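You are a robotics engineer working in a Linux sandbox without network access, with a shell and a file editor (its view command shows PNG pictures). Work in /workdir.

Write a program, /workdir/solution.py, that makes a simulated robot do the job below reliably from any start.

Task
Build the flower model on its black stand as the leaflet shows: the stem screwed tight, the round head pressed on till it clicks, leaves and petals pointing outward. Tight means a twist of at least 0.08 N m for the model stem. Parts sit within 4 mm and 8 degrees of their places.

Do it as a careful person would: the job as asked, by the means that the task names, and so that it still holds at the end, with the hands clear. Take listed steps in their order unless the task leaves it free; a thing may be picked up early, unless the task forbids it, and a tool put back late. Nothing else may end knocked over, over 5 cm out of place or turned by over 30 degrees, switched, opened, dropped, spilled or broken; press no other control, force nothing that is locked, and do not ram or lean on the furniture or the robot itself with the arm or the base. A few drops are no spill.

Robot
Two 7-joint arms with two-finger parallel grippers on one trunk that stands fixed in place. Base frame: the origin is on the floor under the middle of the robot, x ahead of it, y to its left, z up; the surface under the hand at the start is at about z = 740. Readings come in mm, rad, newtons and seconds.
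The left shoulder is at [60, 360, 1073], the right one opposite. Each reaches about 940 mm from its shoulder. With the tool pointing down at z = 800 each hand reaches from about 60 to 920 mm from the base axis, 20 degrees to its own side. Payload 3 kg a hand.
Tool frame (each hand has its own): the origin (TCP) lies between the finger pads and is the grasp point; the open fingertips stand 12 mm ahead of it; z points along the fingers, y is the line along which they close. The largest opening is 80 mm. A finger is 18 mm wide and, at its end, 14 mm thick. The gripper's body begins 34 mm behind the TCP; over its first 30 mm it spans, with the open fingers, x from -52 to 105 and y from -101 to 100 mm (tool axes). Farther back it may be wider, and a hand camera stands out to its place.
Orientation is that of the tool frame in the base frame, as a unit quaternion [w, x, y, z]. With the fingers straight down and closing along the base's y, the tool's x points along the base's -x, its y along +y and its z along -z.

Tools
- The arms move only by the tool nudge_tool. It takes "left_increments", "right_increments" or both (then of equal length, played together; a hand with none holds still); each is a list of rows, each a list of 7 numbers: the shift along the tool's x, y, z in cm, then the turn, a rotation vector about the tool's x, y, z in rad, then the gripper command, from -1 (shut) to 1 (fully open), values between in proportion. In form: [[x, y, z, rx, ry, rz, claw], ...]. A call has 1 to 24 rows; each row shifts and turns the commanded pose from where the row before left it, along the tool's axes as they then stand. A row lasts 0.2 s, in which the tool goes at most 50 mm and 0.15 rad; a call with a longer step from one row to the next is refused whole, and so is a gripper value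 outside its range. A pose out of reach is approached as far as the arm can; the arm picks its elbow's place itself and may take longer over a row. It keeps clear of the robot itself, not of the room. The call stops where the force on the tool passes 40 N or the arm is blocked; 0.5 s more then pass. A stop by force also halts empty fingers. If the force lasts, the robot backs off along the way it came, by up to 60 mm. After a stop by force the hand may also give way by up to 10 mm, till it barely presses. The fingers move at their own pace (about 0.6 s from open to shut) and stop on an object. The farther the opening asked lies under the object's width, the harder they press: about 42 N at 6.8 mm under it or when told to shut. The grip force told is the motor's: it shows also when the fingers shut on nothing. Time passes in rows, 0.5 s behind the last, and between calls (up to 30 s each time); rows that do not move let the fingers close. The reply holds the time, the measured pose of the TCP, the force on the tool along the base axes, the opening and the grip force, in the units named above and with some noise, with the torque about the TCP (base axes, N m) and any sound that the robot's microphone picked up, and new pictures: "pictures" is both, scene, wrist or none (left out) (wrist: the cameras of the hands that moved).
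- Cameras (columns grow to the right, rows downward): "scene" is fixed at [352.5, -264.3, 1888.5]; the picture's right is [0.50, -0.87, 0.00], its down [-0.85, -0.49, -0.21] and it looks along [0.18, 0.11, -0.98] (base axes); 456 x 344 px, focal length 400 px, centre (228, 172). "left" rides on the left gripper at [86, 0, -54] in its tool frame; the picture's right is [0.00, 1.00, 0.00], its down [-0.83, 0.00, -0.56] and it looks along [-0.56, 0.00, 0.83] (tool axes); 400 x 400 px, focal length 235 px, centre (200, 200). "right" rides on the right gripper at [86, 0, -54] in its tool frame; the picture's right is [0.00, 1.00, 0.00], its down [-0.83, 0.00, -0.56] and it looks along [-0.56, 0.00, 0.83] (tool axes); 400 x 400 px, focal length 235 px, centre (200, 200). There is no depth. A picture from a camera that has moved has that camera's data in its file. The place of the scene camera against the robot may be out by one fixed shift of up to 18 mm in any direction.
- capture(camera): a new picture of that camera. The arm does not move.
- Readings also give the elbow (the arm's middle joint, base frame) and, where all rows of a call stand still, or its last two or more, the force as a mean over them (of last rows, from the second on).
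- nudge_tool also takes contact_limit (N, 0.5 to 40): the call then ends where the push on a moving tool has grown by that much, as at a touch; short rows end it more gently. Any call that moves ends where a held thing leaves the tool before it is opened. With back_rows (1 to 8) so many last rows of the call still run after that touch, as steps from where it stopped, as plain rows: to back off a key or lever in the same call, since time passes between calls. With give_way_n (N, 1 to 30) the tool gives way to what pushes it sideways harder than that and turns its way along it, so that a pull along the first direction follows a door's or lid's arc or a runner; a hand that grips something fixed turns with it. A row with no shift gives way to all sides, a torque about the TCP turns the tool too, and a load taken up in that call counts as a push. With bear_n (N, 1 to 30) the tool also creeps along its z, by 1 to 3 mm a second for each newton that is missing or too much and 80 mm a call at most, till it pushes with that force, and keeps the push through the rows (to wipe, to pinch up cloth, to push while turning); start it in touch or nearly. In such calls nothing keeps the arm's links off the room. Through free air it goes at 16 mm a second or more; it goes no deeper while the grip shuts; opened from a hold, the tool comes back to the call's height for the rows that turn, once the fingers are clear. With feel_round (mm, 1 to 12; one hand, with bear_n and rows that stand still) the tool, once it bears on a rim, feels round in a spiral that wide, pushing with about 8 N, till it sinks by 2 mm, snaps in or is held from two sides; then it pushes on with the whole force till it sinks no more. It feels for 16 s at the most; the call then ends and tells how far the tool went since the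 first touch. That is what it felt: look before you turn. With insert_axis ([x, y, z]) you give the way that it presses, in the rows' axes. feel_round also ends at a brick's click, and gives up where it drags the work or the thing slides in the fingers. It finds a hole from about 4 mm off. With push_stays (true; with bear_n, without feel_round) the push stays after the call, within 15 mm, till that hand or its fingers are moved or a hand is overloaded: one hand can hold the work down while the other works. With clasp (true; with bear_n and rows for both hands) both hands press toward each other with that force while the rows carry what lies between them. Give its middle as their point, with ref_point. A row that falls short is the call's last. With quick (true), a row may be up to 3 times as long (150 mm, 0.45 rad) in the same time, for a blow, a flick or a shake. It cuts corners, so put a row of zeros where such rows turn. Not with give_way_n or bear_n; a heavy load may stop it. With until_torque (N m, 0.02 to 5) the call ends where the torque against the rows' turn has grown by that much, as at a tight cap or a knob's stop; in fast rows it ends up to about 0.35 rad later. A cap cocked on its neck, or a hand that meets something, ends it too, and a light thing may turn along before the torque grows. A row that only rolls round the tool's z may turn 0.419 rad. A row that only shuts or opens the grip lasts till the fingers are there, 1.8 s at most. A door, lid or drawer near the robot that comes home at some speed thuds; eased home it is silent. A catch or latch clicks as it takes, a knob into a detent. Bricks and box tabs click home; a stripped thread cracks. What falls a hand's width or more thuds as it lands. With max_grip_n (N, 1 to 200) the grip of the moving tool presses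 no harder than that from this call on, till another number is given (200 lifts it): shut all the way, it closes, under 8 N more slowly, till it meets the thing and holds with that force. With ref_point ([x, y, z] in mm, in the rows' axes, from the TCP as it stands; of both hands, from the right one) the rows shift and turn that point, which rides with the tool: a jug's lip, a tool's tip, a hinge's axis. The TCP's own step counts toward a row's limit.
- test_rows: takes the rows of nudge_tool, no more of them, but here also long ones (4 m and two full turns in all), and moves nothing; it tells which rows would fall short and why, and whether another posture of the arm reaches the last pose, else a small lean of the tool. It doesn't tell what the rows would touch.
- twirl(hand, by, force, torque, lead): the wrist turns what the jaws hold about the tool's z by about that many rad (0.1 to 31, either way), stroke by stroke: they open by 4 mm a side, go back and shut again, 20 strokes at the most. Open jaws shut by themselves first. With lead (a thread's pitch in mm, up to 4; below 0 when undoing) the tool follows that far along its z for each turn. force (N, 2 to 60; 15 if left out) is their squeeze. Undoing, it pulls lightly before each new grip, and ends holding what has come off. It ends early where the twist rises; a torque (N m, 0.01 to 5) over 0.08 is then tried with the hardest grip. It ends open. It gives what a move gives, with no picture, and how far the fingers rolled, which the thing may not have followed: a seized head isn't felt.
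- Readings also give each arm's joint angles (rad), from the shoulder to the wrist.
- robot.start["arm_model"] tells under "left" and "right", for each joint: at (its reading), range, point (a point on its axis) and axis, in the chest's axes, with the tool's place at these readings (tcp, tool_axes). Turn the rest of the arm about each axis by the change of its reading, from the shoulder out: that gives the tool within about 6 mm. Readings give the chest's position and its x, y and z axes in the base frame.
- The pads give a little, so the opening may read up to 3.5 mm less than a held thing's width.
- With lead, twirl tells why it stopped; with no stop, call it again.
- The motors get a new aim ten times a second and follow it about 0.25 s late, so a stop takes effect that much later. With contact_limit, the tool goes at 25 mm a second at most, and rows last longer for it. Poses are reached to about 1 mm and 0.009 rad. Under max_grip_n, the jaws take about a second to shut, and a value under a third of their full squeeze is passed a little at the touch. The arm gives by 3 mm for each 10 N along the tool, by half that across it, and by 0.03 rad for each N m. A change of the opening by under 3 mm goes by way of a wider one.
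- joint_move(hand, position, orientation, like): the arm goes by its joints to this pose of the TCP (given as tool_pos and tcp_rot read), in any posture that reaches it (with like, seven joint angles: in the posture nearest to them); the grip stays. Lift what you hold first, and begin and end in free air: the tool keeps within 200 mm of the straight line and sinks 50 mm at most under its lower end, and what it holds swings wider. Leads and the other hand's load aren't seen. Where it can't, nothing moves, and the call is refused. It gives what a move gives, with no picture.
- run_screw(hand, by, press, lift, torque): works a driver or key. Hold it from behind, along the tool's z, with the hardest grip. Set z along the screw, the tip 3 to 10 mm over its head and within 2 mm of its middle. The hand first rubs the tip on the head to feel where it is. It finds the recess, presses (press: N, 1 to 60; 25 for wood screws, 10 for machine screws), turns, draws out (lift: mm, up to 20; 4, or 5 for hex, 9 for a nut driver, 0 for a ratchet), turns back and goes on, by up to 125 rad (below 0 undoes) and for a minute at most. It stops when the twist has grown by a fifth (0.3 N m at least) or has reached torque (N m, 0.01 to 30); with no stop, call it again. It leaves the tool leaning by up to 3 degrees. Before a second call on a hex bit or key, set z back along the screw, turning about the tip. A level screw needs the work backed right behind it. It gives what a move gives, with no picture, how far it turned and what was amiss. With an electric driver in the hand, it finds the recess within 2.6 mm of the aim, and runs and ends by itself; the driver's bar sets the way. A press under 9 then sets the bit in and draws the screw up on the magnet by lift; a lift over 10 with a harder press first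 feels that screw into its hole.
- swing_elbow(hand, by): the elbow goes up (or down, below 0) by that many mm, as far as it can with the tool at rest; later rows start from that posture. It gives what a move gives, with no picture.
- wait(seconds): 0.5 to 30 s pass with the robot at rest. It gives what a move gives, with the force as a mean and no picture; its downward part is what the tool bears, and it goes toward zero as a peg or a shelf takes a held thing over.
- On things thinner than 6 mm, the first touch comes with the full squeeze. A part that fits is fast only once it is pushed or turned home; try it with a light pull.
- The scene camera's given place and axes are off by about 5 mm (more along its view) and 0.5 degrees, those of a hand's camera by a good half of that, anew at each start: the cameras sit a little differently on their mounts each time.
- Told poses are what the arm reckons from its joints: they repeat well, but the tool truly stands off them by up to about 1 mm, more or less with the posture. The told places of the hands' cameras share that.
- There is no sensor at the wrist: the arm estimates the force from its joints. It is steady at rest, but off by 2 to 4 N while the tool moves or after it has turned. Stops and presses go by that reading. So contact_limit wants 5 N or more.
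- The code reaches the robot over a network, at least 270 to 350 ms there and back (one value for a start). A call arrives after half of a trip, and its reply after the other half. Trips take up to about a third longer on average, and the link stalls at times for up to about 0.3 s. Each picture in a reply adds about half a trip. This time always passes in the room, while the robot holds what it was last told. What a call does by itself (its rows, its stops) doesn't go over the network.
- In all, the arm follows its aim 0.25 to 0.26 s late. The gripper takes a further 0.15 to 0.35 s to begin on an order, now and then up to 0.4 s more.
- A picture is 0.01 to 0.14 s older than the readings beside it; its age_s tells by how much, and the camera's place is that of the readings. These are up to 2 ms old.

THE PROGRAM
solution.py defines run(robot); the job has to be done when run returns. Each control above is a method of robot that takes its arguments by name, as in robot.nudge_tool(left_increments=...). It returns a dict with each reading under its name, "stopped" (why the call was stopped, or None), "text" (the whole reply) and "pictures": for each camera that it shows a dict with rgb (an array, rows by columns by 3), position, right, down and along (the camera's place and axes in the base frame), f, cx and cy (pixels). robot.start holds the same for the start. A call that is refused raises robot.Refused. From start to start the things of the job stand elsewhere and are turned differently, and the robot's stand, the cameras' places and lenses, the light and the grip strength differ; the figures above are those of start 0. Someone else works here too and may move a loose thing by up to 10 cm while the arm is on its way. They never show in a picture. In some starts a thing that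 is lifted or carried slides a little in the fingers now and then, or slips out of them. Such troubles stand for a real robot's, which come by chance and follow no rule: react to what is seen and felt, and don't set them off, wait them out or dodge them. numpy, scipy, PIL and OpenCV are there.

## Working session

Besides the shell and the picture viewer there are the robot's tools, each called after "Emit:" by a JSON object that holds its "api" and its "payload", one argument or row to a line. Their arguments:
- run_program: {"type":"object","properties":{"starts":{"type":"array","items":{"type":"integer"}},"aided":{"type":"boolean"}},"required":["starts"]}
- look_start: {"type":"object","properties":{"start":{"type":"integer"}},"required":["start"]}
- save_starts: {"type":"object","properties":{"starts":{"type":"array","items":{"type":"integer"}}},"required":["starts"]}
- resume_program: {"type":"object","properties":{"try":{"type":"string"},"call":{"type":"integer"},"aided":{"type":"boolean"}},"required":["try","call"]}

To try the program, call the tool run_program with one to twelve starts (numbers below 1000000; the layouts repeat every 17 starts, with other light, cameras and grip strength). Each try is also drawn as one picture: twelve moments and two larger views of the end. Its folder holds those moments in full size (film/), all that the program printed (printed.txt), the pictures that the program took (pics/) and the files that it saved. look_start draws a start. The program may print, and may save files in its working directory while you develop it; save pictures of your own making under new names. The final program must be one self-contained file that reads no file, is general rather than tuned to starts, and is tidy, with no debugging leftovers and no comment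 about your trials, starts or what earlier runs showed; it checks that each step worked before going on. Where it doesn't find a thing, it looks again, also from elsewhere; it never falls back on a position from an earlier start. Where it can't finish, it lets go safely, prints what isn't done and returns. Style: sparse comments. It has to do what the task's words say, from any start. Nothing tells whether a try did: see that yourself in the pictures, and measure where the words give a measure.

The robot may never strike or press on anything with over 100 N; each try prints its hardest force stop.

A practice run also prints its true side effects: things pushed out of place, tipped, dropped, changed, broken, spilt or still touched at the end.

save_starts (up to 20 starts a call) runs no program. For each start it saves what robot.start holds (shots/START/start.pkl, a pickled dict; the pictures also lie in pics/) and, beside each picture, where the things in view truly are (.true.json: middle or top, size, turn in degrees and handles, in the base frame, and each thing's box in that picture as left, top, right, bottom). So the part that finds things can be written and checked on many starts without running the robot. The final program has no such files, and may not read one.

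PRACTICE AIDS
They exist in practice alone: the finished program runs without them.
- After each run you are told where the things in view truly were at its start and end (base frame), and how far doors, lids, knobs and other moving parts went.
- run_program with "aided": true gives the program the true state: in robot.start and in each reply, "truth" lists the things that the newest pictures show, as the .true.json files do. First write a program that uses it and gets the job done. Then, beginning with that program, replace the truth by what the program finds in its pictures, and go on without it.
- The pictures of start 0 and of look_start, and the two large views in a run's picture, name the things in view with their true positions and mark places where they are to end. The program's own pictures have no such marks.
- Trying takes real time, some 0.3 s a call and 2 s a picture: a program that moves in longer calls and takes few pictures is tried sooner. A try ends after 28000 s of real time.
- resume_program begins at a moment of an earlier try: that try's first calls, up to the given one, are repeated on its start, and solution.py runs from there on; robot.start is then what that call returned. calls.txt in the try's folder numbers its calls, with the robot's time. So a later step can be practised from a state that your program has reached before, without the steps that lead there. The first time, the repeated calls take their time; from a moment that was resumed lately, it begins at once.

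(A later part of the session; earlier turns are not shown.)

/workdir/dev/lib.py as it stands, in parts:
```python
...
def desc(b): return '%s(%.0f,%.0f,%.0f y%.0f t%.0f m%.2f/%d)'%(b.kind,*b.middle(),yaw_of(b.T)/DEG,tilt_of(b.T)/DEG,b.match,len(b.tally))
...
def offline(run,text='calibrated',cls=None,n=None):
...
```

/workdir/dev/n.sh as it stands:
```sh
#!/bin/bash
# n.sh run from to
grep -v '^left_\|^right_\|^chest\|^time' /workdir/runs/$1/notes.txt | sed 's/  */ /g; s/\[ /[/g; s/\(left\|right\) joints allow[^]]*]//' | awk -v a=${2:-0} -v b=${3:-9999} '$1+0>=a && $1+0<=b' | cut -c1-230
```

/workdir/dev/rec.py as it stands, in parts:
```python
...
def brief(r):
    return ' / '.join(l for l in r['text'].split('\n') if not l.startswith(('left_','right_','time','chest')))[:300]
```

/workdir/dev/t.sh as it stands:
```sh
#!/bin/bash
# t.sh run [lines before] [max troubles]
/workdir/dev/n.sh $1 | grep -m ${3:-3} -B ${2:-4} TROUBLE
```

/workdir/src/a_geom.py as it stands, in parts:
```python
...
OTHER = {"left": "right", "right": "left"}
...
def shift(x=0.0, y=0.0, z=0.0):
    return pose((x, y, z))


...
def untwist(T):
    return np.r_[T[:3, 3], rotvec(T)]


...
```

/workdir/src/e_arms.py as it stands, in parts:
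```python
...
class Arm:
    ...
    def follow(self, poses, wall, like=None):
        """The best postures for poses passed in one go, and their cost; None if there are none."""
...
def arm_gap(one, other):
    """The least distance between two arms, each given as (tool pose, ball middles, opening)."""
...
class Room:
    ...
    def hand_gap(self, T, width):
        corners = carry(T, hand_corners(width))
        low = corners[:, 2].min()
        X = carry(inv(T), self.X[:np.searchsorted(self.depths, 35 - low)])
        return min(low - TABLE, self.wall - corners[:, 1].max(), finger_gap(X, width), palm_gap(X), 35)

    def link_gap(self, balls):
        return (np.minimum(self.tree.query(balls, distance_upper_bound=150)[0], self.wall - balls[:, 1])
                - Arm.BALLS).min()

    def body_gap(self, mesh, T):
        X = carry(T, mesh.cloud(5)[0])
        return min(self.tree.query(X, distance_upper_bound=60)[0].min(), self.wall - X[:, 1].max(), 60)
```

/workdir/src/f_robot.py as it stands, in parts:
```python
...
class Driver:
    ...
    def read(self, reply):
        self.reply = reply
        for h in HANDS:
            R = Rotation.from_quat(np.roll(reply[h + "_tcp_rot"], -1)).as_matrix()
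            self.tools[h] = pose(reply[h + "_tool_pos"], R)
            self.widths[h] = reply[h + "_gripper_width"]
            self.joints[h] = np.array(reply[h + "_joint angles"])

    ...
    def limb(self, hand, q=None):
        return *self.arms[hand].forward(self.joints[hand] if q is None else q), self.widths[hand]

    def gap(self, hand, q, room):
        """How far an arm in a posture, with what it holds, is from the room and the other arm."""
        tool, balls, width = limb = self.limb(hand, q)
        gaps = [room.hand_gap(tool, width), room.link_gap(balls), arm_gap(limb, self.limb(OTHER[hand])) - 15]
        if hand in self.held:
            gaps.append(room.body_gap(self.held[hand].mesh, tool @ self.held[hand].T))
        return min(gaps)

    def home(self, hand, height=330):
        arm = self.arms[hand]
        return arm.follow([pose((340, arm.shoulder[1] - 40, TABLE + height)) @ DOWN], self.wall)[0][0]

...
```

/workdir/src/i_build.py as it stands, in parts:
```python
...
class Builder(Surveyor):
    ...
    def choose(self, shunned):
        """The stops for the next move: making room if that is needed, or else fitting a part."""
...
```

```bash
cd /workdir && cat src/e_arms.py src/b_shapes.py
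```

```text
# ---------------------------------------------------------------- the arms and the room they need

class Arm:
    """Kinematics of one arm; the left one mirrors the right."""

    UPPER, FORE, WRIST = np.array([82.5, 0, 316]), np.array([-82.5, 0, 384]), np.array([-88.0, 0, 207])
    BALLS = np.array([65, 65, 65, 68, 68, 62, 62, 60, 50, 45, 55, 55, 55, 52, 50.0])

    def __init__(self, hand, start):
        model = start["arm_model"][hand]
        self.shoulder = np.add(model["point"][0], start["chest position"])
        self.low, self.high = np.transpose(model["range"])
        self.side = np.sign(model["axis"][0][2])
        self.signs = np.array([self.side, 1] * 3 + [self.side])

    def forward(self, q):
        """The tool's pose, and the middles of the balls that cover the links."""
        a = q * self.signs
        upper = pose(self.shoulder) @ rz(a[0]) @ ry(a[1]) @ rz(a[2])
        elbow = upper @ pose(self.UPPER) @ ry(a[3])
        fore = elbow @ pose(self.FORE) @ rz(a[4])
        tool = fore @ ry(a[5]) @ pose(self.WRIST) @ rz(a[6])
        bulge = [(0, y * self.side, z) for y, z in
                 ((0, -324), (0, -254), (0, -184), (45, -124), (75, -64), (75, 0), (0, 0))]
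        return tool, np.vstack([carry(upper, np.outer([120, 220, 300], UP)), carry(elbow, [(0, 55, 0), (0, -55, 0)]),
                                carry(fore, bulge), carry(tool, np.outer([-212, -165, -130], UP))])

    def postures(self, T, wall):
        """All sound joint angles for a tool pose, each with a cost."""
        last = np.arange(self.low[6] + 0.1, self.high[6] - 0.1, 0.035) * self.side
        last, branch = np.tile(last, 2), np.repeat([1, -1], len(last))
        R = T[:3, :3] @ Rotation.from_euler("z", -last[:, None]).as_matrix()
        wrist = T[:3, 3] - self.shoulder - R @ self.WRIST
        a, b = norm(self.UPPER), norm(self.FORE)
        bend = (norm(wrist) ** 2 - a * a - b * b) / (2 * a * b)
        q4 = 0.467 + np.arccos(np.clip(bend, -1, 1))
        w4 = self.FORE + Rotation.from_euler("y", -q4[:, None]).apply(self.UPPER)
        w6 = np.einsum("nji,nj->ni", R, wrist)
        lean = w4[:, 2] / np.hypot(w6[:, 0], w6[:, 2])
        ok = (bend < 0.985) & (abs(lean) < 1)
        if not ok.any():
            return np.zeros((0, 7)), np.zeros(0)
        R, q4, w4, w6, last = R[ok], q4[ok], w4[ok], w6[ok], last[ok]
        q6 = wrap(branch[ok] * np.arccos(lean[ok]) - np.arctan2(w6[:, 0], w6[:, 2]))
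        q5 = wrap(np.arctan2(0, w4[:, 0]) - np.arctan2(w6[:, 1], np.cos(q6) * w6[:, 0] + np.sin(q6) * w6[:, 2]))
        R = R @ Rotation.from_euler("YZY", -np.c_[q6, q5, q4]).as_matrix()
        flip = np.where(R[:, 2, 0] < 0, 1, -1)
        q = np.c_[np.arctan2(flip * R[:, 1, 2], flip * R[:, 0, 2]), flip * np.arccos(np.clip(R[:, 2, 2], -1, 1)),
                  np.arctan2(flip * R[:, 2, 1], -flip * R[:, 2, 0]), q4, q5, q6, last] * self.signs
        slack = np.minimum(q - self.low, self.high - q)
        room = wall - (self.shoulder[1] + R[:, 1] @ self.UPPER + 55 * abs(R[:, 1, 1]) + 68)
        cost = (8 * R[:, 2, 1] ** 2 + 0.3 * q[:, 2] ** 2 + 0.25 * q[:, 4] ** 2 + 0.02 * (q[:, 6] + 0.8) ** 2
                + (np.maximum(0.45 - slack, 0) ** 2).sum(1) * 12 + np.maximum(1.2 - q4, 0) ** 2 * 8
                + np.maximum(1 - room / 60, 0) ** 2 * 3)
        ok = (slack.min(1) > 0.1) & (room > 12) & (abs(q[:, 4]) < 2) & (abs(R[:, 2, 1]) < 0.75)
        return q[ok], cost[ok]

    def follow(self, poses, wall, like=None):
        """The best postures for poses passed in one go, and their cost; None if there are none."""
        options = []
        for T in poses:
            options.append(self.postures(T, wall))
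            if not len(options[-1][0]):
                return None
        chain, total = [options[0][0]], options[0][1]
        if like is not None:
            total = total + 50 * norm(chain[0] - like) ** 2
        for q, cost in options[1:]:
            gap = cdist(chain[-1], q)
            chain.append(q[gap.argmin(1)])
            total = total + cost[gap.argmin(1)] + np.where(gap.min(1) > 1.0, np.inf, 0)
        best = np.argmin(total)
        return ([q[best] for q in chain], total[best] / len(poses)) if np.isfinite(total[best]) else None


def boxes(*spans):
    spans = np.array(spans, float).reshape(-1, 3, 2)
    return spans.mean(2), np.ptp(spans, axis=2) / 2


FINGER_BOXES = boxes((-9, 9, 0, 14.5, -6, 12), (-9.5, 9.5, 8, 20, -14, -6), (-10.5, 10.5, 10, 25.5, -36, -14))
PALM_BOXES = boxes((-19, 19, -101, 101, -44, -34), (-30, 30, -103, 103, -160, -44), (-52, -28, -18, 18, -81, -43),
                   (28, 85, -6, 6, -100, -68), (-48, 48, -48, 48, -260, -105))
CAMERA_BOXES = boxes((-18, 18, -12.5, 12.5, -27, 1))
CORNERS = grid([-1, 1], [-1, 1], [-1, 1])


def box_gap(x, y, z, middle, half):
    """The least distance of points from boxes; below 0 inside them."""
    if not len(x):
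        return np.inf
    dx, dy, dz = [abs(v - middle[:, i, None]) - half[:, i, None] for i, v in enumerate((x, y, z))]
    deepest = np.maximum(np.maximum(dx, dy), dz).min()
    return deepest if deepest < 0 else np.sqrt(sum(np.maximum(d, 0) ** 2 for d in (dx, dy, dz)).min())


def finger_gap(X, width):
    x, y, z = X[(abs(X[:, 0]) < 45) & (abs(X[:, 1]) < 100) & (abs(X[:, 2] + 12) < 60)].T
    return box_gap(x, abs(y) - width / 2, z, *FINGER_BOXES)


def palm_gap(X):
    X = X[(abs(X[:, 0] - 25) < 115) & (abs(X[:, 1]) < 140) & (X[:, 2] < 2)]
    return min(box_gap(*X.T, *PALM_BOXES), box_gap(*carry(inv(CAMERA), X).T, *CAMERA_BOXES))


@lru_cache(256)
def hand_corners(width):
    finger, palm, camera = [(middle[:, None] + half[:, None] * CORNERS).reshape(-1, 3)
                            for middle, half in (FINGER_BOXES, PALM_BOXES, CAMERA_BOXES)]
    finger = finger + [0, width / 2, 0]
    return np.vstack([finger, finger * [1, -1, 1], palm, carry(CAMERA, camera)])


def hands_gap(T, width, other_width):
    """The least distance between two hands that hold one part; T is the second in the first's frame."""
    X = np.vstack([carry(T @ P, mesh.cloud(4)[0]) for mesh, P in hand_shapes(other_width)])
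    return min(palm_gap(X), finger_gap(X, width), finger_gap(X, other_width))


def arm_gap(one, other):
    """The least distance between two arms, each given as (tool pose, ball middles, opening)."""
    ends = []
    for tool, balls, width in (one, other):
        X = np.vstack([balls] + [carry(tool @ T, mesh.cloud(18)[0]) for mesh, T in hand_shapes(width)])
        ends.append((X, np.r_[Arm.BALLS, np.full(len(X) - len(balls), 3)]))
    (A, ra), (B, rb) = ends
    return (cdist(A, B) - ra[:, None] - rb).min()


class Room:
    """What a hand must keep clear of: the table, the wall on the left and the given bodies."""

    def __init__(self, bodies, wall):
        self.wall = wall
        X = np.vstack([np.zeros((1, 3))] + [carry(b.T, b.mesh.cloud(3 if b.mesh.radius < 80 else 6)[0])
                                            for b in bodies])
        self.tree = cKDTree(X)
        self.X = X[np.argsort(-X[:, 2])][:np.sum(X[:, 2] > TABLE + 1)]
        self.depths = -self.X[:, 2]

    def hand_gap(self, T, width):
        corners = carry(T, hand_corners(width))
        low = corners[:, 2].min()
        X = carry(inv(T), self.X[:np.searchsorted(self.depths, 35 - low)])
        return min(low - TABLE, self.wall - corners[:, 1].max(), finger_gap(X, width), palm_gap(X), 35)

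    def link_gap(self, balls):
        return (np.minimum(self.tree.query(balls, distance_upper_bound=150)[0], self.wall - balls[:, 1])
                - Arm.BALLS).min()

    def body_gap(self, mesh, T):
        X = carry(T, mesh.cloud(5)[0])
        return min(self.tree.query(X, distance_upper_bound=60)[0].min(), self.wall - X[:, 1].max(), 60)


# ---------------------------------------------------------------- shapes

GREEN, LIME, PINK, PURPLE, YELLOW, WOOD, CREAM, BLACK, HOLE, WHITE, GREY = range(11)
FIFTH = 72 * DEG
PETAL_BLADE = [
    (2, 23.8, 5.9, -1.6), (9, 28.7, 5.3, -1.7), (16, 33.7, 6.5, -1.8), (22, 37.7, 9.2, -1.6),
    (28, 41.3, 13.3, -1), (35, 45, 20.8, 0.5), (43, 48.7, 25.6, 2.2), (52, 52.3, 28.2, 3.5),
    (61, 55.2, 29.1, 4), (69, 56.9, 26.9, 3.6), (76, 57.4, 22.1, 2.4), (81, 57.5, 16.4, 1.2),
    (84.5, 57.4, 10.6, 0.2), (87.7, 56.8, 1.6, 0)]
LEAF_BLADE = [
    (2, 21.5, 8.1, -0.1), (9, 23.2, 7.3, 0.9), (16, 24.9, 7.9, 1.8), (22, 26.5, 9.8, 2.5),
    (29, 28.5, 13.6, 3.4), (37, 31.1, 20, 4.3), (45, 34.3, 27.4, 5.2), (53, 36.7, 27.3, 5.4),
    (62, 38.5, 25.3, 5), (71, 39.8, 21.3, 4.4), (80, 40.7, 15.8, 3.5), (89, 41.5, 9.4, 2.5),
    (96, 42.1, 4, 1.8), (103.2, 42.9, 1, 0)]
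SEPAL_BLADE = [
    (12, 2.5, 4.7, -0.7), (17, 3.2, 4.6, -0.2), (22, 3.8, 6.6, 0.4), (26, 4.4, 10, 0.8),
    (30, 5, 11.9, 1.2), (34, 5.6, 12, 1.4), (38, 6.1, 10.7, 1.4), (42, 6.4, 8.6, 1.2),
    (46, 6.8, 5.9, 0.9), (50, 7.1, 3.2, 0.5), (53, 7.3, 1.9, 0.2), (54.4, 7.3, 1.1, 0)]
LEAF_SLOTS = [rz(k * np.pi) @ shift(42, 0, 22) for k in range(2)]
PETAL_SLOTS = [rz(k * FIFTH) @ shift(31.2) for k in range(5)]
STAMEN_HOLES = [rz((k + 0.5) * FIFTH) @ shift(23.6) for k in range(5)]
PAGE = shift(z=4) @ ry(30 * DEG)
PRINTED_FLOWERS = carry(PAGE, [(0, 155, 25), (0, 33, 72), (0, -130, 45), (0, -50, 145), (0, -149, 147)])

SHAPES = {
    "stand": Mesh(block([(85, 60, 0), (85, 60, 22)], BLACK), patch(oblong(-50, 50, -54.2, -38.3, 22.3), WHITE),
                  lathe([(4.4, 22), (4.4, 33), (3, 35)], GREY, 10),
                  *[placed(T, patch(oblong(-2.35, 2.35, -9.4, 9.4, 0.05), HOLE)) for T in LEAF_SLOTS]),
    "leaf": Mesh(block([(0.8, 7.6, -12), (2, 9, -9), (2, 9, 0), (4, 10, 0), (4, 10, 24)], GREEN),
                 blade(LEAF_BLADE, 2.7, GREEN)),
    "stem": Mesh(lathe([(13.6, 0), (13.8, 14), (9, 18), (9, 78), (5, 78), (5, 105.7), (3.4, 108)], GREEN)),
    "sepal": Mesh(lathe([(13, 0), (13, 15.8)], GREEN), patch(circle(5.2, 15.85, 12), HOLE),
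                  *[placed(rz(k * FIFTH), blade(SEPAL_BLADE, 2.35, GREEN)) for k in range(5)]),
    "head": Mesh(lathe([(10, -31), (26, -26.2), (39.4, -15.6), (39.85, 0)], LIME, 40),
                 lathe([(6.9, 0), (6.9, 20.6), (5.3, 24)], LIME),
                 *[placed(T, patch(oblong(-2.2, 2.2, -6.2, 6.2, 0.05), HOLE)) for T in PETAL_SLOTS],
                 *[placed(T, patch(circle(3.1, 0.05, 12), HOLE)) for T in STAMEN_HOLES]),
    "pod": Mesh(lathe([(11.3, 0), (13.4, 6.3), (13.4, 28), (7, 40)], GREEN), patch(circle(3.1, 40.05, 12), HOLE)),
    "petal": Mesh(block([(0.9, 4.7, -12), (2, 6, -9), (2, 6, 0), (4, 7, 0), (4, 7, 24)], PINK),
                  blade(PETAL_BLADE, 2.3, PINK)),
    "stamen": Mesh(lathe([(1.6, -11), (2.9, -8), (2.9, 0), (5, 0), (5, 3), (2.6, 5.8), (2.6, 46.3)], CREAM, 12),
                   lathe([(3.2, 46.3), (6, 49.3), (6, 65.8), (2.4, 69)], YELLOW, 12)),
    "stigma": Mesh(lathe([(1.6, -10.7), (2.9, -8), (2.9, 0), (6, 0), (6, 1.5), (3.4, 7.5), (3.4, 35.5)], LIME, 12),
                   lathe([(4.3, 35.5), (8.9, 39.4), (8.9, 50.3), (6.3, 52.4)], PURPLE)),
    "board": Mesh(block([(95, 135, 0), (95, 135, 18)], WOOD)),
    "rack": Mesh(block([(80, 135, 0), (80, 135, 18)], WOOD)),
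    "leaflet": Mesh(*[placed(PAGE, loft([oblong(0, 3, y, y + 140, z) for z in (0, 99, 198, 297)], WHITE))
                      for y in (-210, -70, 70)]),
}
KIT = Counter(leaf=2, stem=1, sepal=1, head=1, pod=1, petal=5, stamen=5, stigma=1)
ROUND = ("stem", "pod", "stamen", "stigma")
BLADED = ("leaf", "petal")
SLABS = ("stand", "board", "rack")

DOWN = ry(np.pi)
CAMERA = shift(86.2, 0, -54.1) @ ry(-34.2 * DEG) @ rz(np.pi / 2)
PAD = loft([oblong(-8.5, 8.5, -0.4, 9.5, z) for z in (-4.5, 11.5)], BLACK)
FINGER = Mesh(PAD, loft([oblong(-10.5, 10.5, 11, 25.5, -36), oblong(-10.5, 10.5, 12, 25, -23),
                         oblong(-9, 9, 8, 15.5, -5.5), oblong(-8.5, 8.5, 9.5, 14.5, 11.3)], GREY))
PALM = Mesh(block([(28, 96, -105), (22, 101, -50), (19, 99, -39), (17, 90, -34)], GREY),
            lathe([(45, -260), (45, -105)], GREY, 8),
            loft([oblong(-52, -29, -17, 17, z) for z in (-81, -44)], BLACK),
            placed(CAMERA, block([(17, 11.5, -25), (17, 11.5, 0)], BLACK)),
            loft([oblong(28, 38, -5, 5, -98), oblong(72, 92, -5, 5, -72)], BLACK))


def hand_shapes(width):
    return (PALM, np.eye(4)), (FINGER, shift(y=width / 2)), (FINGER, rz(np.pi) @ shift(y=width / 2))


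def sight(eye, heading, dip):
    """The tool pose that puts the hand's camera at eye, looking along heading and down by dip."""
    return pose(eye) @ rz(heading) @ ry(dip - 55.8 * DEG) @ DOWN @ pose(-CAMERA[:3, 3])
```

```bash
cd /workdir && dev/t.sh 012_start84 12 4
```

```text
276 563s lined [-0.21 -0.08 14.36 -0.08 0.21 0.05]
277 565s down [-0.05 0.09 0.36 -0.08 0.21 0.05]
278 567s pressed 0.06
280 567s in hand 0.85 210 [0.02 -0.29 -0.84 -0.16 -0.38 0.02]
280 567s measure [[84, 85, 98, 127], [319, 319, 165, 176], [21, 27], [432, 432, 51, 66]] grip [0.5 -0.33 -1.13 -0.24 -0.33 -0.05]
286 574s seated petal 1.84 1.88 0.82 0.54 3.14
286 574s PLAN petal [('left', 4.2, 27), ('left', 1.2, 10)] 
290 592s look 1.00 1.00 194 204 [-1.68 0.16 1.75 0.55 -0.01 0.09]
292 595s look 0.73 0.73 201 207 [-0.16 0.1 0.17 0.16 -0.03 0.09]
299 608s watch 0.81 0.00
302 612s in hand 0.18 290 [1.1 0.5 1.21 -0.36 2.54 0.62]
302 612s measure [[29, 135, 3, 151], [45, 45, 200, 200], [27, 30], [296, 305, 97, 115]] grip [0.21 0.22 0.17 -0.14 0.69 0.25]
302 612s TROUBLE the petal is not seen in the fingers
--
321 646s seated leaf 5.00 5.11 0.94 1.39 4.91
321 646s seated leaf 0.04 6.77 0.02 2.72 5.92
321 646s seated stem 3.87 3.89 0.85 0.37 0.09
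321 646s seated sepal 2.93 3.01 0.86 1.62 10.38
321 646s seated head 5.18 5.28 0.93 0.40 0.50
321 646s seated pod 4.97 5.49 0.93 0.48 0.43
321 646s seated petal 5.92 5.96 0.81 0.69 3.39
321 646s seated petal 6.79 6.84 0.88 0.60 3.84
341 674s resurvey [('stigma', 793.0, -554.0, 747.0, 86, 0.94), ('sepal', 523.0, -17.0, 850.0, 0, 0.85), ('leaf', 554.0, -143.0, 764.0, 161, 0.94)]
341 674s PLAN petal [('left', 0.0, 18), ('left', 2.0, 27)] LAY
343 678s in hand 0.16 161 [0.41 0.08 0.15 -0.02 0.89 0.04]
344 STOP stopped in row 2 (left hand): the force on the tool passed its limit at 43 N (the readings are from after the stop); the commanded pose is now the measured one
344 680s TROUBLE the left hand did not arrive: stopped in row 2 (left hand): the force on the tool passed its limit at 43 N (the readings are from after the stop); the commanded pose is now the measured one
346 682s in hand 0.09 147 [0.09 -0.34 -0.01 0.17 0.1 -0.33]
362 711s seated leaf 3.83 3.88 0.92 1.17 4.96
362 711s seated stem 4.32 4.37 0.86 0.46 0.09
362 711s seated head 3.74 3.88 0.92 0.43 0.45
362 711s seated pod 2.70 3.76 0.78 0.41 0.44
362 711s seated petal 4.51 4.54 0.85 0.94 3.82
362 711s seated petal 5.55 5.60 0.86 0.89 4.11
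380 738s resurvey [('stigma', 793.0, -554.0, 747.0, 85, 0.92), ('sepal', 524.0, -17.0, 850.0, 0, 0.85), ('leaf', 553.0, -142.0, 764.0, 161, 0.93)]
380 738s PLAN petal [('left', 0.0, 18), ('left', 3.5, 27)] LAY
383 744s in hand 0.14 144 [0.06 -0.37 0.02 0.24 0.09 -0.29]
385 STOP stopped in row 1 (left hand): the force on the tool changed by as much as was asked; the commanded pose now lies on the row's line, as far along as the tool got
386 STOP stopped in row 2 (left hand): the force on the tool changed by as much as was asked; the commanded pose now lies on the row's line, as far along as the tool got
386 748s TROUBLE the left hand did not arrive: stopped in row 2 (left hand): the force on the tool changed by as much as was asked; the commanded pose now lies on the row's line, as far along as the tool got
388 750s in hand 0.16 138 [0.16 -0.37 0.09 0.26 0.3 -0.33]
404 777s seated leaf 3.80 3.87 0.93 1.25 4.92
404 777s seated stem 4.32 4.37 0.85 0.60 0.08
404 777s seated head 3.73 3.88 0.93 0.27 0.47
404 777s seated pod 2.97 3.78 0.85 0.35 0.62
404 777s seated petal 4.54 4.56 0.81 0.79 3.81
404 777s seated petal 5.55 5.59 0.86 0.73 3.99
424 808s resurvey [('stigma', 794.0, -554.0, 748.0, 85, 0.9), ('sepal', 523.0, -17.0, 850.0, 0, 0.86), ('leaf', 553.0, -143.0, 765.0, 160, 0.95)]
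424 808s PLAN petal [('left', 0.0, 18), ('left', 5.3, 27)] LAY
427 814s in hand 0.16 141 [0.26 -0.3 0.18 0.11 0.49 -0.22]
429 STOP stopped in row 2 (left hand): the force on the tool changed by as much as was asked; the commanded pose now lies on the row's line, as far along as the tool got
430 STOP stopped in row 2 (left hand): the force on the tool changed by as much as was asked; the commanded pose now lies on the row's line, as far along as the tool got
430 818s TROUBLE the left hand did not arrive: stopped in row 2 (left hand): the force on the tool changed by as much as was asked; the commanded pose now lies on the row's line, as far along as the tool got
```

```bash
cd /workdir && export OMP_NUM_THREADS=1 OPENBLAS_NUM_THREADS=1; cat dev/v.py dev/c.py; python3 dev/c.py 012_start84 284:304; python3 dev/v.py 012_start84 -p 285:303
```

```text
# v.py run call...  : views at these calls with the bodies as last noted
import sys; sys.path.insert(0,'/workdir/dev')
from lib import *
run=sys.argv[1]; ims=[]; lab=[]; plain='-p' in sys.argv; k=1.0
args=[a for a in sys.argv[2:] if a!='-p']
d=offline(run,n=99999); S=pickle.load(open(f'/workdir/runs/{run}/states.pkl','rb'))
ns=[n for a in args for n in d.V if int(a.split(':')[0])<=n<=int(a.split(':')[-1])]
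k=2.0 if len(ns)<=2 else 1.33 if len(ns)<=3 else 1.0
for n in ns:
    restore(d,([s for s in S if s[0]>=n] or S[-1:])[0][2])
    ims.append(drawall(d.V[n],[] if plain else d.built+d.loose+list(d.held.values()),k)); lab.append('%d %s'%(n,d.V[n].hand))
mont(ims,min(4,len(ims)),'/workdir/tmp/a.png',lab)
# c.py run from to : calls with pose and force
import sys; sys.path.insert(0,'/workdir/dev')
from lib import *
L=pickle.load(open(f'/workdir/runs/{sys.argv[1]}/log.pkl','rb'))
for a in sys.argv[2:]:
  for i in range(int(a.split(':')[0]),min(len(L),int(a.split(':')[-1])+1)):
    n,k,r=L[i]
    if n in('capture','start'): continue
    if isinstance(r,str): print(i,n,'REFUSED',r); continue
    h=k.get('hand') or ('left' if 'left_increments' in k else 'right'); rows=np.array(k.get(h+'_increments',[[0]*7]))
    print(i,n[:5],h[0],rows[:,:3].sum(0)*10,'c%.0f'%(rows[-1,6]*40+40),{x:y for x,y in k.items() if not isinstance(y,(list,str))},r[h+'_tool_pos'],'F',r[h+'_ft_force'],'M',r[h+'_moment'][2],'w',r[h+'_gripper_width'],r.get('heard',''),(r['stopped'] or '')[-200:][:90])
284 nudge r [0. 0. 0.] c80 {'max_grip_n': 200} [527.3, 10.5, 959.4] F [0.3, -1.8, 1.2] M -0.03 w 80.1  
287 joint r [0 0 0] c40 {} [339.8, -400.1, 1070.1] F [-0.7, -0.8, 3.6] M 0.14 w 80.1  
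288 joint l [0 0 0] c40 {} [348.0, 20.5, 1094.8] F [-1.5, 0.9, -0.5] M 0.21 w 79.8  
289 joint l [0 0 0] c40 {} [348.5, 20.7, 823.9] F [-2.2, 0.0, 0.8] M -0.03 w 79.8  
291 nudge l [-1.67  0.52 41.75] c36 {'contact_limit': 14} [329.5, 22.2, 785.5] F [1.0, 0.4, 0.6] M 0.23 w 36.9  
293 nudge l [-0.16  0.12 20.17] c36 {'contact_limit': 14} [321.5, 22.3, 768.3] F [-1.1, 1.3, -1.0] M 0.1 w 36.9  
294 nudge l [0. 0. 0.] c0 {'max_grip_n': 8} [321.3, 22.4, 768.2] F [0.4, -0.3, -2.2] M -0.02 w 16.8  
295 nudge l [ 2.71  0.03 -5.35] c0 {} [321.3, 22.4, 773.7] F [-0.7, -0.8, -1.8] M -0.23 w 16.8  
296 nudge l [0. 0. 0.] c0 {'max_grip_n': 200} [321.3, 22.4, 773.7] F [-1.0, -0.6, -2.9] M -0.23 w 16.2  
297 nudge l [ 19.86   0.21 -39.26] c0 {} [321.0, 21.8, 818.4] F [1.8, -0.7, -0.6] M -0.15 w 16.2  
298 joint l [0 0 0] c40 {} [513.7, -48.4, 1123.8] F [0.5, 2.3, -1.2] M -0.05 w 13.2  
299 joint l [0 0 0] c40 {} [533.4, -48.3, 973.4] F [-1.1, 0.7, -2.3] M -0.13 w 13.2  
300 joint r [0 0 0] c40 {} [385.9, -134.8, 997.7] F [-0.3, -3.9, 1.7] M 0.25 w 80.1  
303 wait r [0 0 0] c40 {'seconds': 1} [385.8, -134.8, 997.8] F [-1.7, -3.5, 1.5] M 0.19 w 80.1  
```

View /workdir/tmp/a.png

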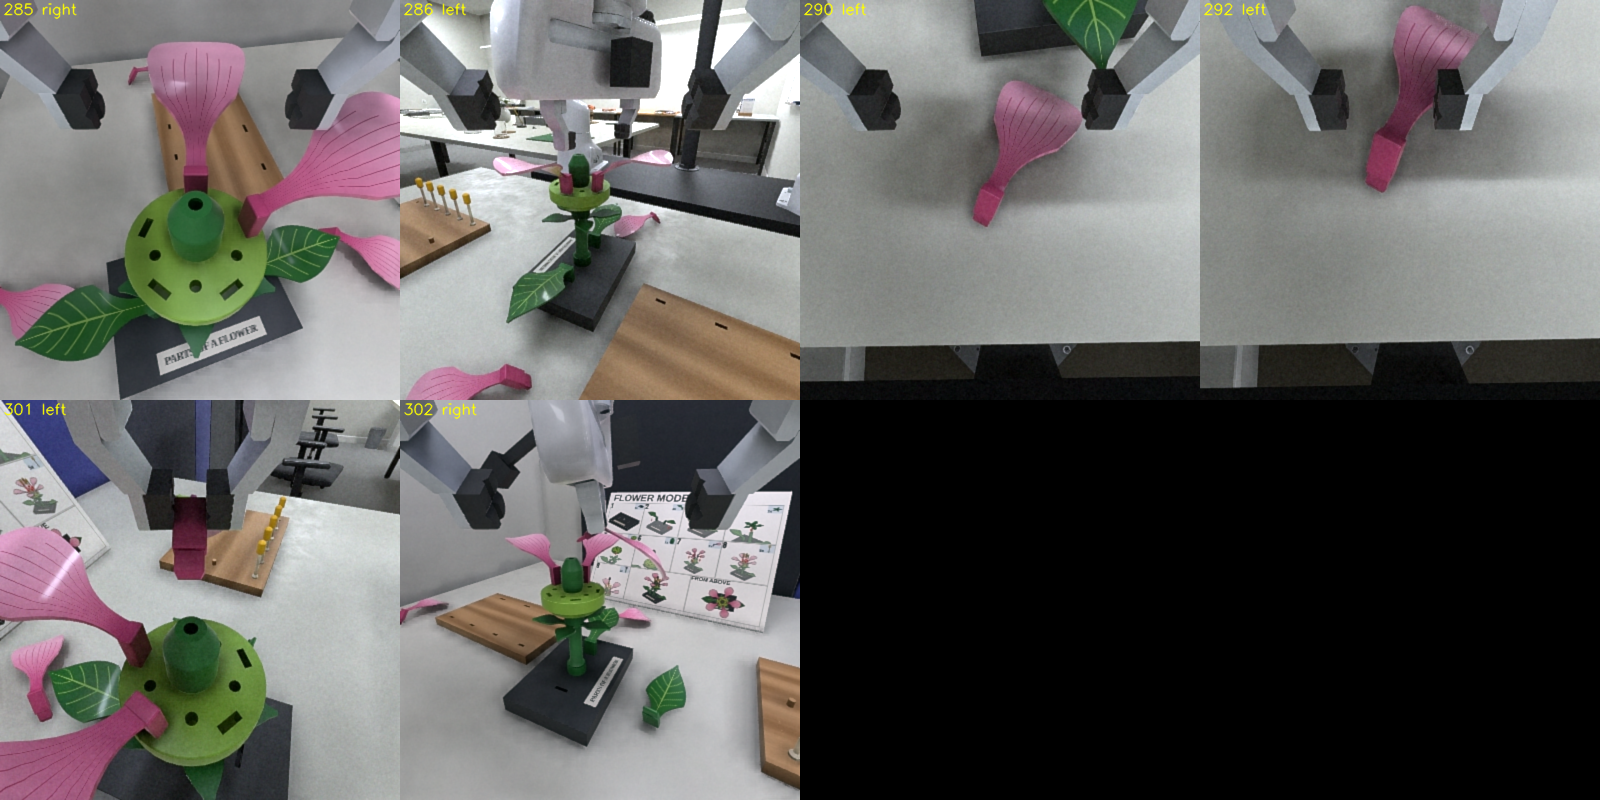

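```bash
cd /workdir && export OMP_NUM_THREADS=1 OPENBLAS_NUM_THREADS=1; cat > tmp/q1.py <<'E'
exec(open('/workdir/dev/lib.py').read())
d=offline('012_start84',cls=Builder,n=299)
print(d.held, [desc(b) for b in d.built])
d.read(d.L[297][2]); a=d.joints['left']; b=np.array(d.L[298][2]['left_joint angles'])
room=d.room(); p=d.held['left']
print(untwist(p.grip.T), p.grip)
for t in np.linspace(0,.6,25):
    q=a+(b-a)*t; tool,balls,w=d.limb('left',q)
    print('%.2f'%t,tool[:3,3],'hand %.1f link %.1f body %.1f'%(room.hand_gap(tool,w),room.link_gap(balls),room.body_gap(p.mesh,tool@p.T)))
print(d.L[298][2]['text'][-400:])
print(d.L[298][2]['time']-d.L[297][2]['time'])
E
python3 tmp/q1.py; dev/t.sh 012_start82 5 8
```

```text
{'left': <__main__.Body object at 0x7f7e4d3d9130>} ['stand(521,-21,758 y5 t0 m0.00/0)', 'leaf(614,-12,776 y6 t5 m0.00/0)', 'leaf(428,-30,776 y-174 t4 m0.00/0)', 'stem(521,-21,816 y5 t0 m0.00/0)', 'sepal(525,-17,849 y42 t0 m0.00/0)', 'head(521,-21,885 y6 t1 m0.00/0)', 'pod(521,-20,909 y6 t0 m0.00/0)', 'petal(596,-13,911 y5 t4 m0.00/0)', 'petal(537,53,911 y78 t4 m0.00/0)']
[-0.61  0.   27.45  0.    2.97  0.  ] Grip(T=array([[-0.98,  0.  ,  0.17, -0.61],
       [ 0.  ,  1.  ,  0.  ,  0.  ],
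       [-0.17,  0.  , -0.98, 27.45],
       [ 0.  ,  0.  ,  0.  ,  1.  ]]), width=14.0, cost=0.5304617419786709, final=1.0)
0.00 [321.01  21.18 818.7 ] hand 35.0 link 66.9 body 7.9
0.02 [327.06  17.42 824.2 ] hand 35.0 link 64.8 body 3.4
0.05 [333.07  13.73 829.84] hand 35.0 link 63.3 body 3.3
0.07 [339.03  10.14 835.61] hand 35.0 link 62.5 body 9.0
0.10 [344.94   6.63 841.51] hand 35.0 link 62.5 body 16.8
0.12 [350.81   3.22 847.54] hand 35.0 link 63.3 body 26.3
0.15 [356.62  -0.1  853.7 ] hand 35.0 link 64.8 body 27.5
0.17 [362.38  -3.33 859.98] hand 35.0 link 66.9 body 18.2
0.20 [368.09  -6.47 866.38] hand 35.0 link 66.7 body 11.6
0.22 [373.74  -9.51 872.9 ] hand 35.0 link 66.9 body 8.7
0.25 [379.33 -12.45 879.55] hand 35.0 link 67.8 body 15.1
0.27 [384.86 -15.29 886.31] hand 35.0 link 69.4 body 10.7
0.30 [390.34 -18.04 893.19] hand 33.4 link 71.8 body 6.5
0.32 [395.75 -20.68 900.18] hand 29.2 link 74.8 body 4.6
0.35 [401.09 -23.22 907.28] hand 25.3 link 78.5 body 10.7
0.37 [406.38 -25.65 914.5 ] hand 21.6 link 82.6 body 19.0
0.40 [411.59 -27.98 921.82] hand 19.2 link 87.3 body 23.2
0.42 [416.74 -30.2  929.25] hand 19.7 link 92.4 body 25.1
0.45 [421.82 -32.31 936.78] hand 23.8 link 98.0 body 28.7
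0.47 [426.82 -34.31 944.41] hand 27.7 link 126.3 body 33.7
0.50 [431.76 -36.2  952.15] hand 34.0 link 125.8 body 40.1
0.52 [436.62 -37.98 959.98] hand 35.0 link 125.3 body 47.6
0.55 [441.41 -39.64 967.9 ] hand 35.0 link 124.8 body 55.0
0.57 [446.12 -41.2  975.92] hand 35.0 link 124.3 body 60.0
0.60 [450.75 -42.63 984.03] hand 35.0 link 123.8 body 60.0
tool_pos: [339.9, -400.2, 1069.9]
right_tcp_rot: [0.001, 0.0, 1.0, -0.001]
right_ft_force: [-0.8, 0.0, 1.3]
right_moment: [-0.03, -0.13, 0.08]
right_gripper_width: 80.1
right_grip_force: 0.0
right_joint angles: [-0.15, -0.89, 0.007, 2.824, 0.005, 1.208, -0.147]
right_elbow: [-131.9, -331.0, 1336.0]
chest position: [-0.1, -0.1, 1072.9]
chest axes: [[1.0, 0.0, 0.0], [0.0, 1.0, 0.0], [0.0, 0.0, 1.0]]
2.6000000000000227
296 608s pressed 0.16
298 608s in hand 0.85 202 [0.07 -0.07 -0.83 -0.63 0.33 0.03]
298 608s measure [[80, 80, 92, 121], [318, 318, 210, 210], [32, 37], [420, 426, 64, 75]] grip [0.35 -0.1 -1.21 -0.76 0.26 -0.11]
304 615s seated petal 1.87 1.89 0.87 0.50 3.51
304 615s PLAN petal [('left', 7.2, 37), ('left', 0.4, 1)] 
308 633s TROUBLE the left arm finds no clear way
--
372 745s pressed -0.22
374 745s in hand 0.80 191 [-0.06 -0.1 -0.58 0.31 -0.14 -0.22]
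374 745s measure [[74, 80, 75, 108], [162, 162, 209, 211], [31, 35], [338, 360, 55, 66]] grip [0.41 -0.11 -0.94 0.33 0.4 -0.2 ]
380 752s seated petal 1.86 1.88 0.85 0.88 2.94
380 752s PLAN petal [('left', 7.0, 37), ('left', 0.5, 0)] 
384 769s TROUBLE the left arm finds no clear way
--
441 872s pressed -0.13
443 872s in hand 0.85 144 [0.54 -0.06 -0.57 0.68 -0.64 0.11]
443 872s measure [[70, 73, 53, 70], [241, 241, 139, 158], [32, 37], [252, 261, 46, 54]] grip [1.16 -0.1 -0.9 0.77 -0.58 0.08]
449 880s seated petal 1.68 1.70 0.91 0.68 3.51
449 880s PLAN petal [('left', 0.6, 37), ('left', 0.8, 0)] 
453 896s TROUBLE the left arm finds no clear way
--
470 925s seated petal 6.93 7.01 0.88 0.82 3.79
470 925s seated petal 7.25 7.39 0.83 0.62 4.06
470 925s seated petal 7.52 7.57 0.93 0.51 3.93
490 956s resurvey [('stamen', 552.0, -296.0, 787.0, 0, 0.87), ('stamen', 545.0, -472.0, 787.0, 0, 0.89), ('stigma', 686.0, -209.0, 747.0, 86, 0.89)]
490 956s PLAN petal [('left', 2.3, 37), ('left', 1.9, 0)] 
494 969s TROUBLE the left arm finds no clear way
--
511 998s seated petal 7.24 7.36 0.84 0.67 4.07
511 998s seated petal 7.52 7.57 0.92 0.58 4.06
531 1028s resurvey [('stamen', 552.0, -296.0, 787.0, 0, 0.91), ('stamen', 545.0, -472.0, 787.0, 0, 0.88), ('stigma', 686.0, -209.0, 747.0, 86, 0.9)]
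531 1028s PLAN petal [('left', 2.3, 27), ('left', 1.8, 10)] 
533 1034s look 1.00 1.00 285 297 [0.39 0.91 0.13 0.49 -0.08 -0.28]
534 1037s TROUBLE the left hand did not arrive: out of reach
```

```bash
cd /workdir && export OMP_NUM_THREADS=1 OPENBLAS_NUM_THREADS=1; cat > tmp/q1.py <<'E'
exec(open('/workdir/dev/lib.py').read())
for n in (304,449):
    d=offline('012_start82',cls=Builder,n=n)
    print([desc(b) for b in d.loose if b.kind=='petal'], d.wall)
    st=d.choose([])
    s=st[0]; room=d.room()
    print(s.hand,s.T[:3,3],s.T[:3,2],s.T[:3,0],s.q,s.opening, 'now',d.joints[s.hand])
    tool,balls,w=limb=d.limb(s.hand,s.q)
    print('hand',room.hand_gap(tool,w),room.hand_gap(tool,s.opening),'link',room.link_gap(balls),'arm',arm_gap(limb,d.limb(OTHER[s.hand],d.home(OTHER[s.hand]))))
    for back, up in ((0, 70), (20, 150), (90, 90), (100, 230), (0, 270)):
        f=d.arms[s.hand].follow([shift(-back,0,up)@tool],d.wall,s.q)
        print(back,up,f and f[0][0], f and [round(d.gap(s.hand,s.q+(f[0][0]-s.q)*t,room)) for t in np.linspace(0,1,10)])
E
python3 tmp/q1.py; python3 dev/c.py 012_start82 531:536;  dev/n.sh 012_start82 534 | grep -v "seated\|measure\|in hand\|resurvey\|lined\|down\|pressed" | head -40
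```

```text
['petal(734,154,743 y-107 t37 m0.00/0)', 'petal(772,-50,743 y-53 t37 m0.00/0)', 'petal(380,174,742 y60 t37 m0.00/0)'] 535.0
left [743.74 184.65 770.45] [ 0.16  0.58 -0.8 ] [0.24 0.76 0.6 ] [ 0.42  0.9   0.02  1.4  -0.75  1.1  -0.99] 24 now [ 0.29  0.69  0.05  1.24  0.38  1.59 -2.34]
hand 18.773953029980362 18.773953029980362 link -13.194647712035376 arm 382.2396157288385
0 70 [ 0.44  0.78 -0.    1.43 -0.7   1.17 -1.06] [-32, -36, -39, -41, -44, -45, -45, -45, -48, -49]
20 150 [ 0.42  0.61  0.05  1.51 -0.7   1.26 -1.1 ] [-32, -39, -45, -44, -50, -53, -51, -42, -35, -41]
90 90 [ 0.44  0.51  0.07  1.81 -0.75  1.12 -0.92] [-32, -35, -36, -37, -36, -41, -43, -42, -47, -49]
100 230 [ 0.55  0.3  -0.03  1.77 -0.64  1.31 -1.1 ] [-32, -44, -49, -54, -50, -57, -65, -68, -69, -57]
0 270 [ 0.46  0.58  0.02  1.26 -0.64  1.47 -1.27] [-32, -47, -49, -57, -49, -28, -35, -35, -28, -27]
['petal(734,154,744 y-107 t37 m0.00/0)'] 535.0
left [743.91 186.49 768.17] [ 0.15  0.58 -0.8 ] [0.24 0.76 0.6 ] [ 0.47  0.91 -0.05  1.39 -0.68  1.09 -1.03] 24 now [ 0.07 -0.23  0.15  2.51  0.78  0.89 -1.87]
hand 20.616006275036714 20.616006275036714 link -17.220315337968785 arm 374.9053446181207
0 70 [ 0.5   0.78 -0.08  1.42 -0.63  1.15 -1.1 ] [-44, -45, -46, -44, -43, -46, -48, -47, -43, -38]
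20 150 [ 0.5   0.61 -0.06  1.5  -0.64  1.24 -1.13] [-44, -46, -44, -46, -37, -39, -36, -29, -24, -27]
90 90 [ 0.52  0.52 -0.03  1.81 -0.69  1.1  -0.96] [-44, -48, -47, -47, -53, -63, -68, -65, -66, -59]
100 230 [ 0.51  0.31  0.01  1.76 -0.64  1.32 -1.1 ] [-44, -47, -39, -53, -43, -36, -39, -41, -37, -25]
0 270 [ 0.43  0.59  0.05  1.25 -0.66  1.49 -1.27] [-44, -41, -46, -26, -9, -14, -22, -28, -27, -22]
532 joint l [0 0 0] c40 {} [737.2, 159.1, 824.4] F [-3.0, 4.5, 1.2] M -0.36 w 79.8  
534 nudge l [ 0.44  1.22 40.13] c24 {'contact_limit': 14} [742.7, 175.8, 793.3] F [-0.8, 0.4, 1.0] M 0.09 w 24.0  
535 wait r [0 0 0] c40 {'seconds': 1} [435.2, -509.7, 1021.7] F [3.5, 3.2, -0.7] M 0.83 w 80.0  
536 nudge l [0. 0. 0.] c24 {'max_grip_n': 200} [739.7, 176.0, 788.0] F [-0.5, 0.5, 0.8] M 0.07 w 24.0  
534 1037s TROUBLE the left hand did not arrive: out of reach
573 1100s PLAN petal [('left', 0.3, 3), ('left', 0.3, 2)] LAY
575 1112s look 1.00 1.00 176 183 [-2.08 0.11 0.43 -0.57 0.73 0.08]
577 1115s look 0.80 0.80 154 159 [-0.05 -0.07 -0.17 -0.05 -0.02 -0.05]
593 1141s PLAN petal [('left', 0.3, 3), ('left', 0.2, 2)] LAY
595 1153s look 1.00 1.00 179 185 [-0.58 -0.28 0.21 0.28 0.06 0.05]
597 1156s look 0.80 0.80 150 157 [0.28 -0.17 -0.61 -0.2 0.1 -0.09]
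612 1182s PLAN petal [('left', 0.2, 7), ('left', 0.5, 8)] LAY
614 1193s look 1.00 1.00 191 198 [0.59 0.31 0.1 0.1 -0.19 0.11]
616 1196s look 0.92 0.93 189 197 [-0.04 -0.16 -0.51 -0.01 0.2 -0. ]
632 1221s PLAN petal [('left', 0.5, 17), ('left', 0.2, 18)] LAY
634 1233s look 1.00 1.00 205 212 [0.46 -0.17 0.56 0.17 -0.24 0.08]
636 1236s look 0.99 0.99 228 240 [-0.07 0.06 -0.24 0.1 0.08 0.1 ]
651 1262s PLAN petal [('left', 0.2, 17), ('left', 0.2, 18)] LAY
652 1262s look 1.00 1.00 192 204 [-0.21 -0. 0.33 -0.01 -0.03 0.04]
654 1274s look 0.99 0.99 229 239 [0.09 0.05 -0.21 -0.03 -0.09 0.03]
670 1300s PLAN petal [('left', 0.2, 17), ('left', 0.2, 18)] LAY
671 1300s look 1.00 1.00 199 204 [-0.04 -0. -0.01 -0.05 0.06 -0. ]
673 1313s look 0.99 0.99 239 245 [0.18 -0.05 -0.65 0.06 0.18 0.05]
688 1338s PLAN petal [('left', 0.2, 7), ('left', 0.5, 8)] LAY
690 1349s look 1.00 1.00 192 196 [-1.26 0.37 0.08 0.27 0.09 -0.18]
692 1352s look 0.92 0.93 190 198 [0.11 -0.09 -0.38 -0.29 0.15 -0.06]
708 1382s PLAN petal [('right', 0.2, 17), ('right', 0.5, 18)] LAY
714 1408s look 1.00 1.00 189 200 [0.15 -0.28 0.19 -0.1 0.03 -0.15]
716 1411s look 0.99 0.99 229 238 [-0.04 -0.06 -0.18 0.15 -0.05 0.03]
732 1437s PLAN petal [('left', 0.2, 17), ('left', 0.3, 18)] LAY
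736 1457s look 1.00 1.00 202 211 [0.14 0.03 0.44 -0.27 -0.16 -0.08]
738 1460s look 0.99 0.99 233 243 [0.9 0.15 -1.58 0.19 0.16 0.06]
```

```bash
cd /workdir && export OMP_NUM_THREADS=1 OPENBLAS_NUM_THREADS=1; dev/n.sh 012_start82 500 600 | cut -c1-200; cat > tmp/q1.py <<'E'
exec(open('/workdir/dev/lib.py').read())
d=offline('012_start82',cls=Builder,n=531)
print([desc(b) for b in d.built])
room=d.room()
for i in (532,534,535,536):
    q=np.array(d.L[i][2]['left_joint angles']); print(i,q,d.L[i][2]['time'],room.link_gap(d.limb('left',q)[1]), d.L[i][2]['left_tool_pos'],d.L[i][2]['left_ft_force'])
print(brief(d.L[534][2]))
d=offline('012_start82',cls=Builder,n=573)
print([desc(b) for b in d.built]); print([desc(b) for b in d.loose])
E
python3 tmp/q1.py; ls runs/012_start82
```

```text
511 998s seated leaf 4.57 4.91 0.91 0.83 4.60
511 998s seated leaf 6.74 6.96 0.91 1.22 4.54
511 998s seated stem 4.07 4.23 0.88 0.14 0.13
511 998s seated sepal 2.33 2.51 0.85 1.35 0.40
511 998s seated head 3.63 3.72 0.91 0.83 0.46
511 998s seated pod 5.83 6.76 0.90 0.53 0.16
511 998s seated petal 7.24 7.37 0.87 0.88 3.83
511 998s seated petal 6.94 7.02 0.89 0.86 3.82
511 998s seated petal 7.24 7.36 0.84 0.67 4.07
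511 998s seated petal 7.52 7.57 0.92 0.58 4.06
531 1028s resurvey [('stamen', 552.0, -296.0, 787.0, 0, 0.91), ('stamen', 545.0, -472.0, 787.0, 0, 0.88), ('stigma', 686.0, -209.0, 747.0, 86, 0.9)]
531 1028s PLAN petal [('left', 2.3, 27), ('left', 1.8, 10)] 
533 1034s look 1.00 1.00 285 297 [0.39 0.91 0.13 0.49 -0.08 -0.28]
534 1037s TROUBLE the left hand did not arrive: out of reach
555 1073s seated leaf 3.59 3.75 0.93 0.69 4.48
555 1073s seated leaf 4.80 4.93 0.92 1.28 4.58
555 1073s seated stem 2.98 3.10 0.82 0.20 0.12
555 1073s seated sepal 1.70 1.79 0.84 1.23 2.18
555 1073s seated head 2.56 2.60 0.92 0.77 4.99
555 1073s seated pod 4.36 4.98 0.92 0.62 0.33
555 1073s seated petal 5.66 5.74 0.76 7.71 29.81
555 1073s seated petal 5.43 5.48 0.85 1.93 4.69
555 1073s seated petal 5.32 5.42 0.84 0.89 4.59
555 1073s seated petal 5.62 5.66 0.91 1.53 4.75
573 1100s resurvey [('stamen', 545.0, -472.0, 788.0, 0, 0.88), ('stigma', 686.0, -209.0, 747.0, 86, 0.89), ('petal', 586.0, -3.0, 908.0, 32, 0.87)]
573 1100s PLAN petal [('left', 0.3, 3), ('left', 0.3, 2)] LAY
575 1112s look 1.00 1.00 176 183 [-2.08 0.11 0.43 -0.57 0.73 0.08]
577 1115s look 0.80 0.80 154 159 [-0.05 -0.07 -0.17 -0.05 -0.02 -0.05]
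586 1130s in hand 0.99 146 [-0.08 0.16 -0.7 -0.06 0.14 0.25]
593 1141s PLAN petal [('left', 0.3, 3), ('left', 0.2, 2)] LAY
595 1153s look 1.00 1.00 179 185 [-0.58 -0.28 0.21 0.28 0.06 0.05]
597 1156s look 0.80 0.80 150 157 [0.28 -0.17 -0.61 -0.2 0.1 -0.09]
['stand(520,-48,757 y30 t0 m0.00/0)', 'leaf(600,-1,775 y30 t5 m0.00/0)', 'leaf(439,-95,775 y-150 t5 m0.00/0)', 'stem(520,-48,816 y30 t0 m0.00/0)', 'sepal(522,-43,849 y66 t0 m0.00/0)', 'head(520,-48,884 y30 t0 m0.00/0)', 'pod(520,-48,908 y31 t0 m0.00/0)', 'petal(585,-11,910 y30 t4 m0.00/0)', 'petal(505,26,910 y102 t4 m0.00/0)', 'petal(576,-98,910 y-42 t4 m0.00/0)', 'petal(445,-39,910 y174 t4 m0.00/0)']
532 [ 0.64  0.87 -0.33  1.47 -0.27  0.92  1.87] 1034.4 0.7887459421883349 [737.2, 159.1, 824.4] [-3.0, 4.5, 1.2]
534 [ 0.61  0.93 -0.33  1.48 -0.27  0.84  1.88] 1037.4 -2.6738237317758973 [742.7, 175.8, 793.3] [-0.8, 0.4, 1.0]
535 [ 0.61  0.93 -0.33  1.48 -0.27  0.84  1.88] 1039.3 -2.0353214894629232 [741.2, 177.6, 789.5] [-0.4, 0.6, 0.6]
536 [ 0.61  0.93 -0.33  1.48 -0.27  0.84  1.88] 1040.3 -3.0471172408910263 [739.7, 176.0, 788.0] [-0.5, 0.5, 0.8]
left joints allow a turn about the tool's z of: [5.76, -0.698] / the left forearm leant on something, up to 21 N
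['stand(519,-48,757 y30 t0 m0.00/0)', 'leaf(600,-1,775 y30 t4 m0.00/0)', 'leaf(439,-94,776 y-150 t5 m0.00/0)', 'stem(519,-48,816 y30 t0 m0.00/0)', 'sepal(522,-43,849 y64 t0 m0.00/0)', 'head(519,-48,885 y25 t0 m0.00/0)', 'pod(520,-48,909 y31 t0 m0.00/0)', 'petal(514,27,910 y94 t4 m0.00/0)', 'petal(569,-105,910 y-49 t4 m0.00/0)', 'petal(446,-30,910 y167 t4 m0.00/0)']
['petal(734,154,743 y-107 t37 m0.00/0)', 'stamen(547,-428,788 y-6 t0 m0.00/0)', 'stamen(548,-384,787 y9 t0 m0.00/0)', 'stamen(550,-341,788 y50 t1 m0.00/0)', 'stamen(552,-297,787 y49 t0 m0.00/0)', 'stamen(545,-472,788 y-6 t0 m0.00/0)', 'stigma(686,-209,747 y4 t86 m0.00/0)', 'petal(586,-3,908 y23 t32 m0.00/0)']
calls.txt
film
film.png
log.pkl
notes.txt
pics
printed.txt
solution.py
states.pkl
```

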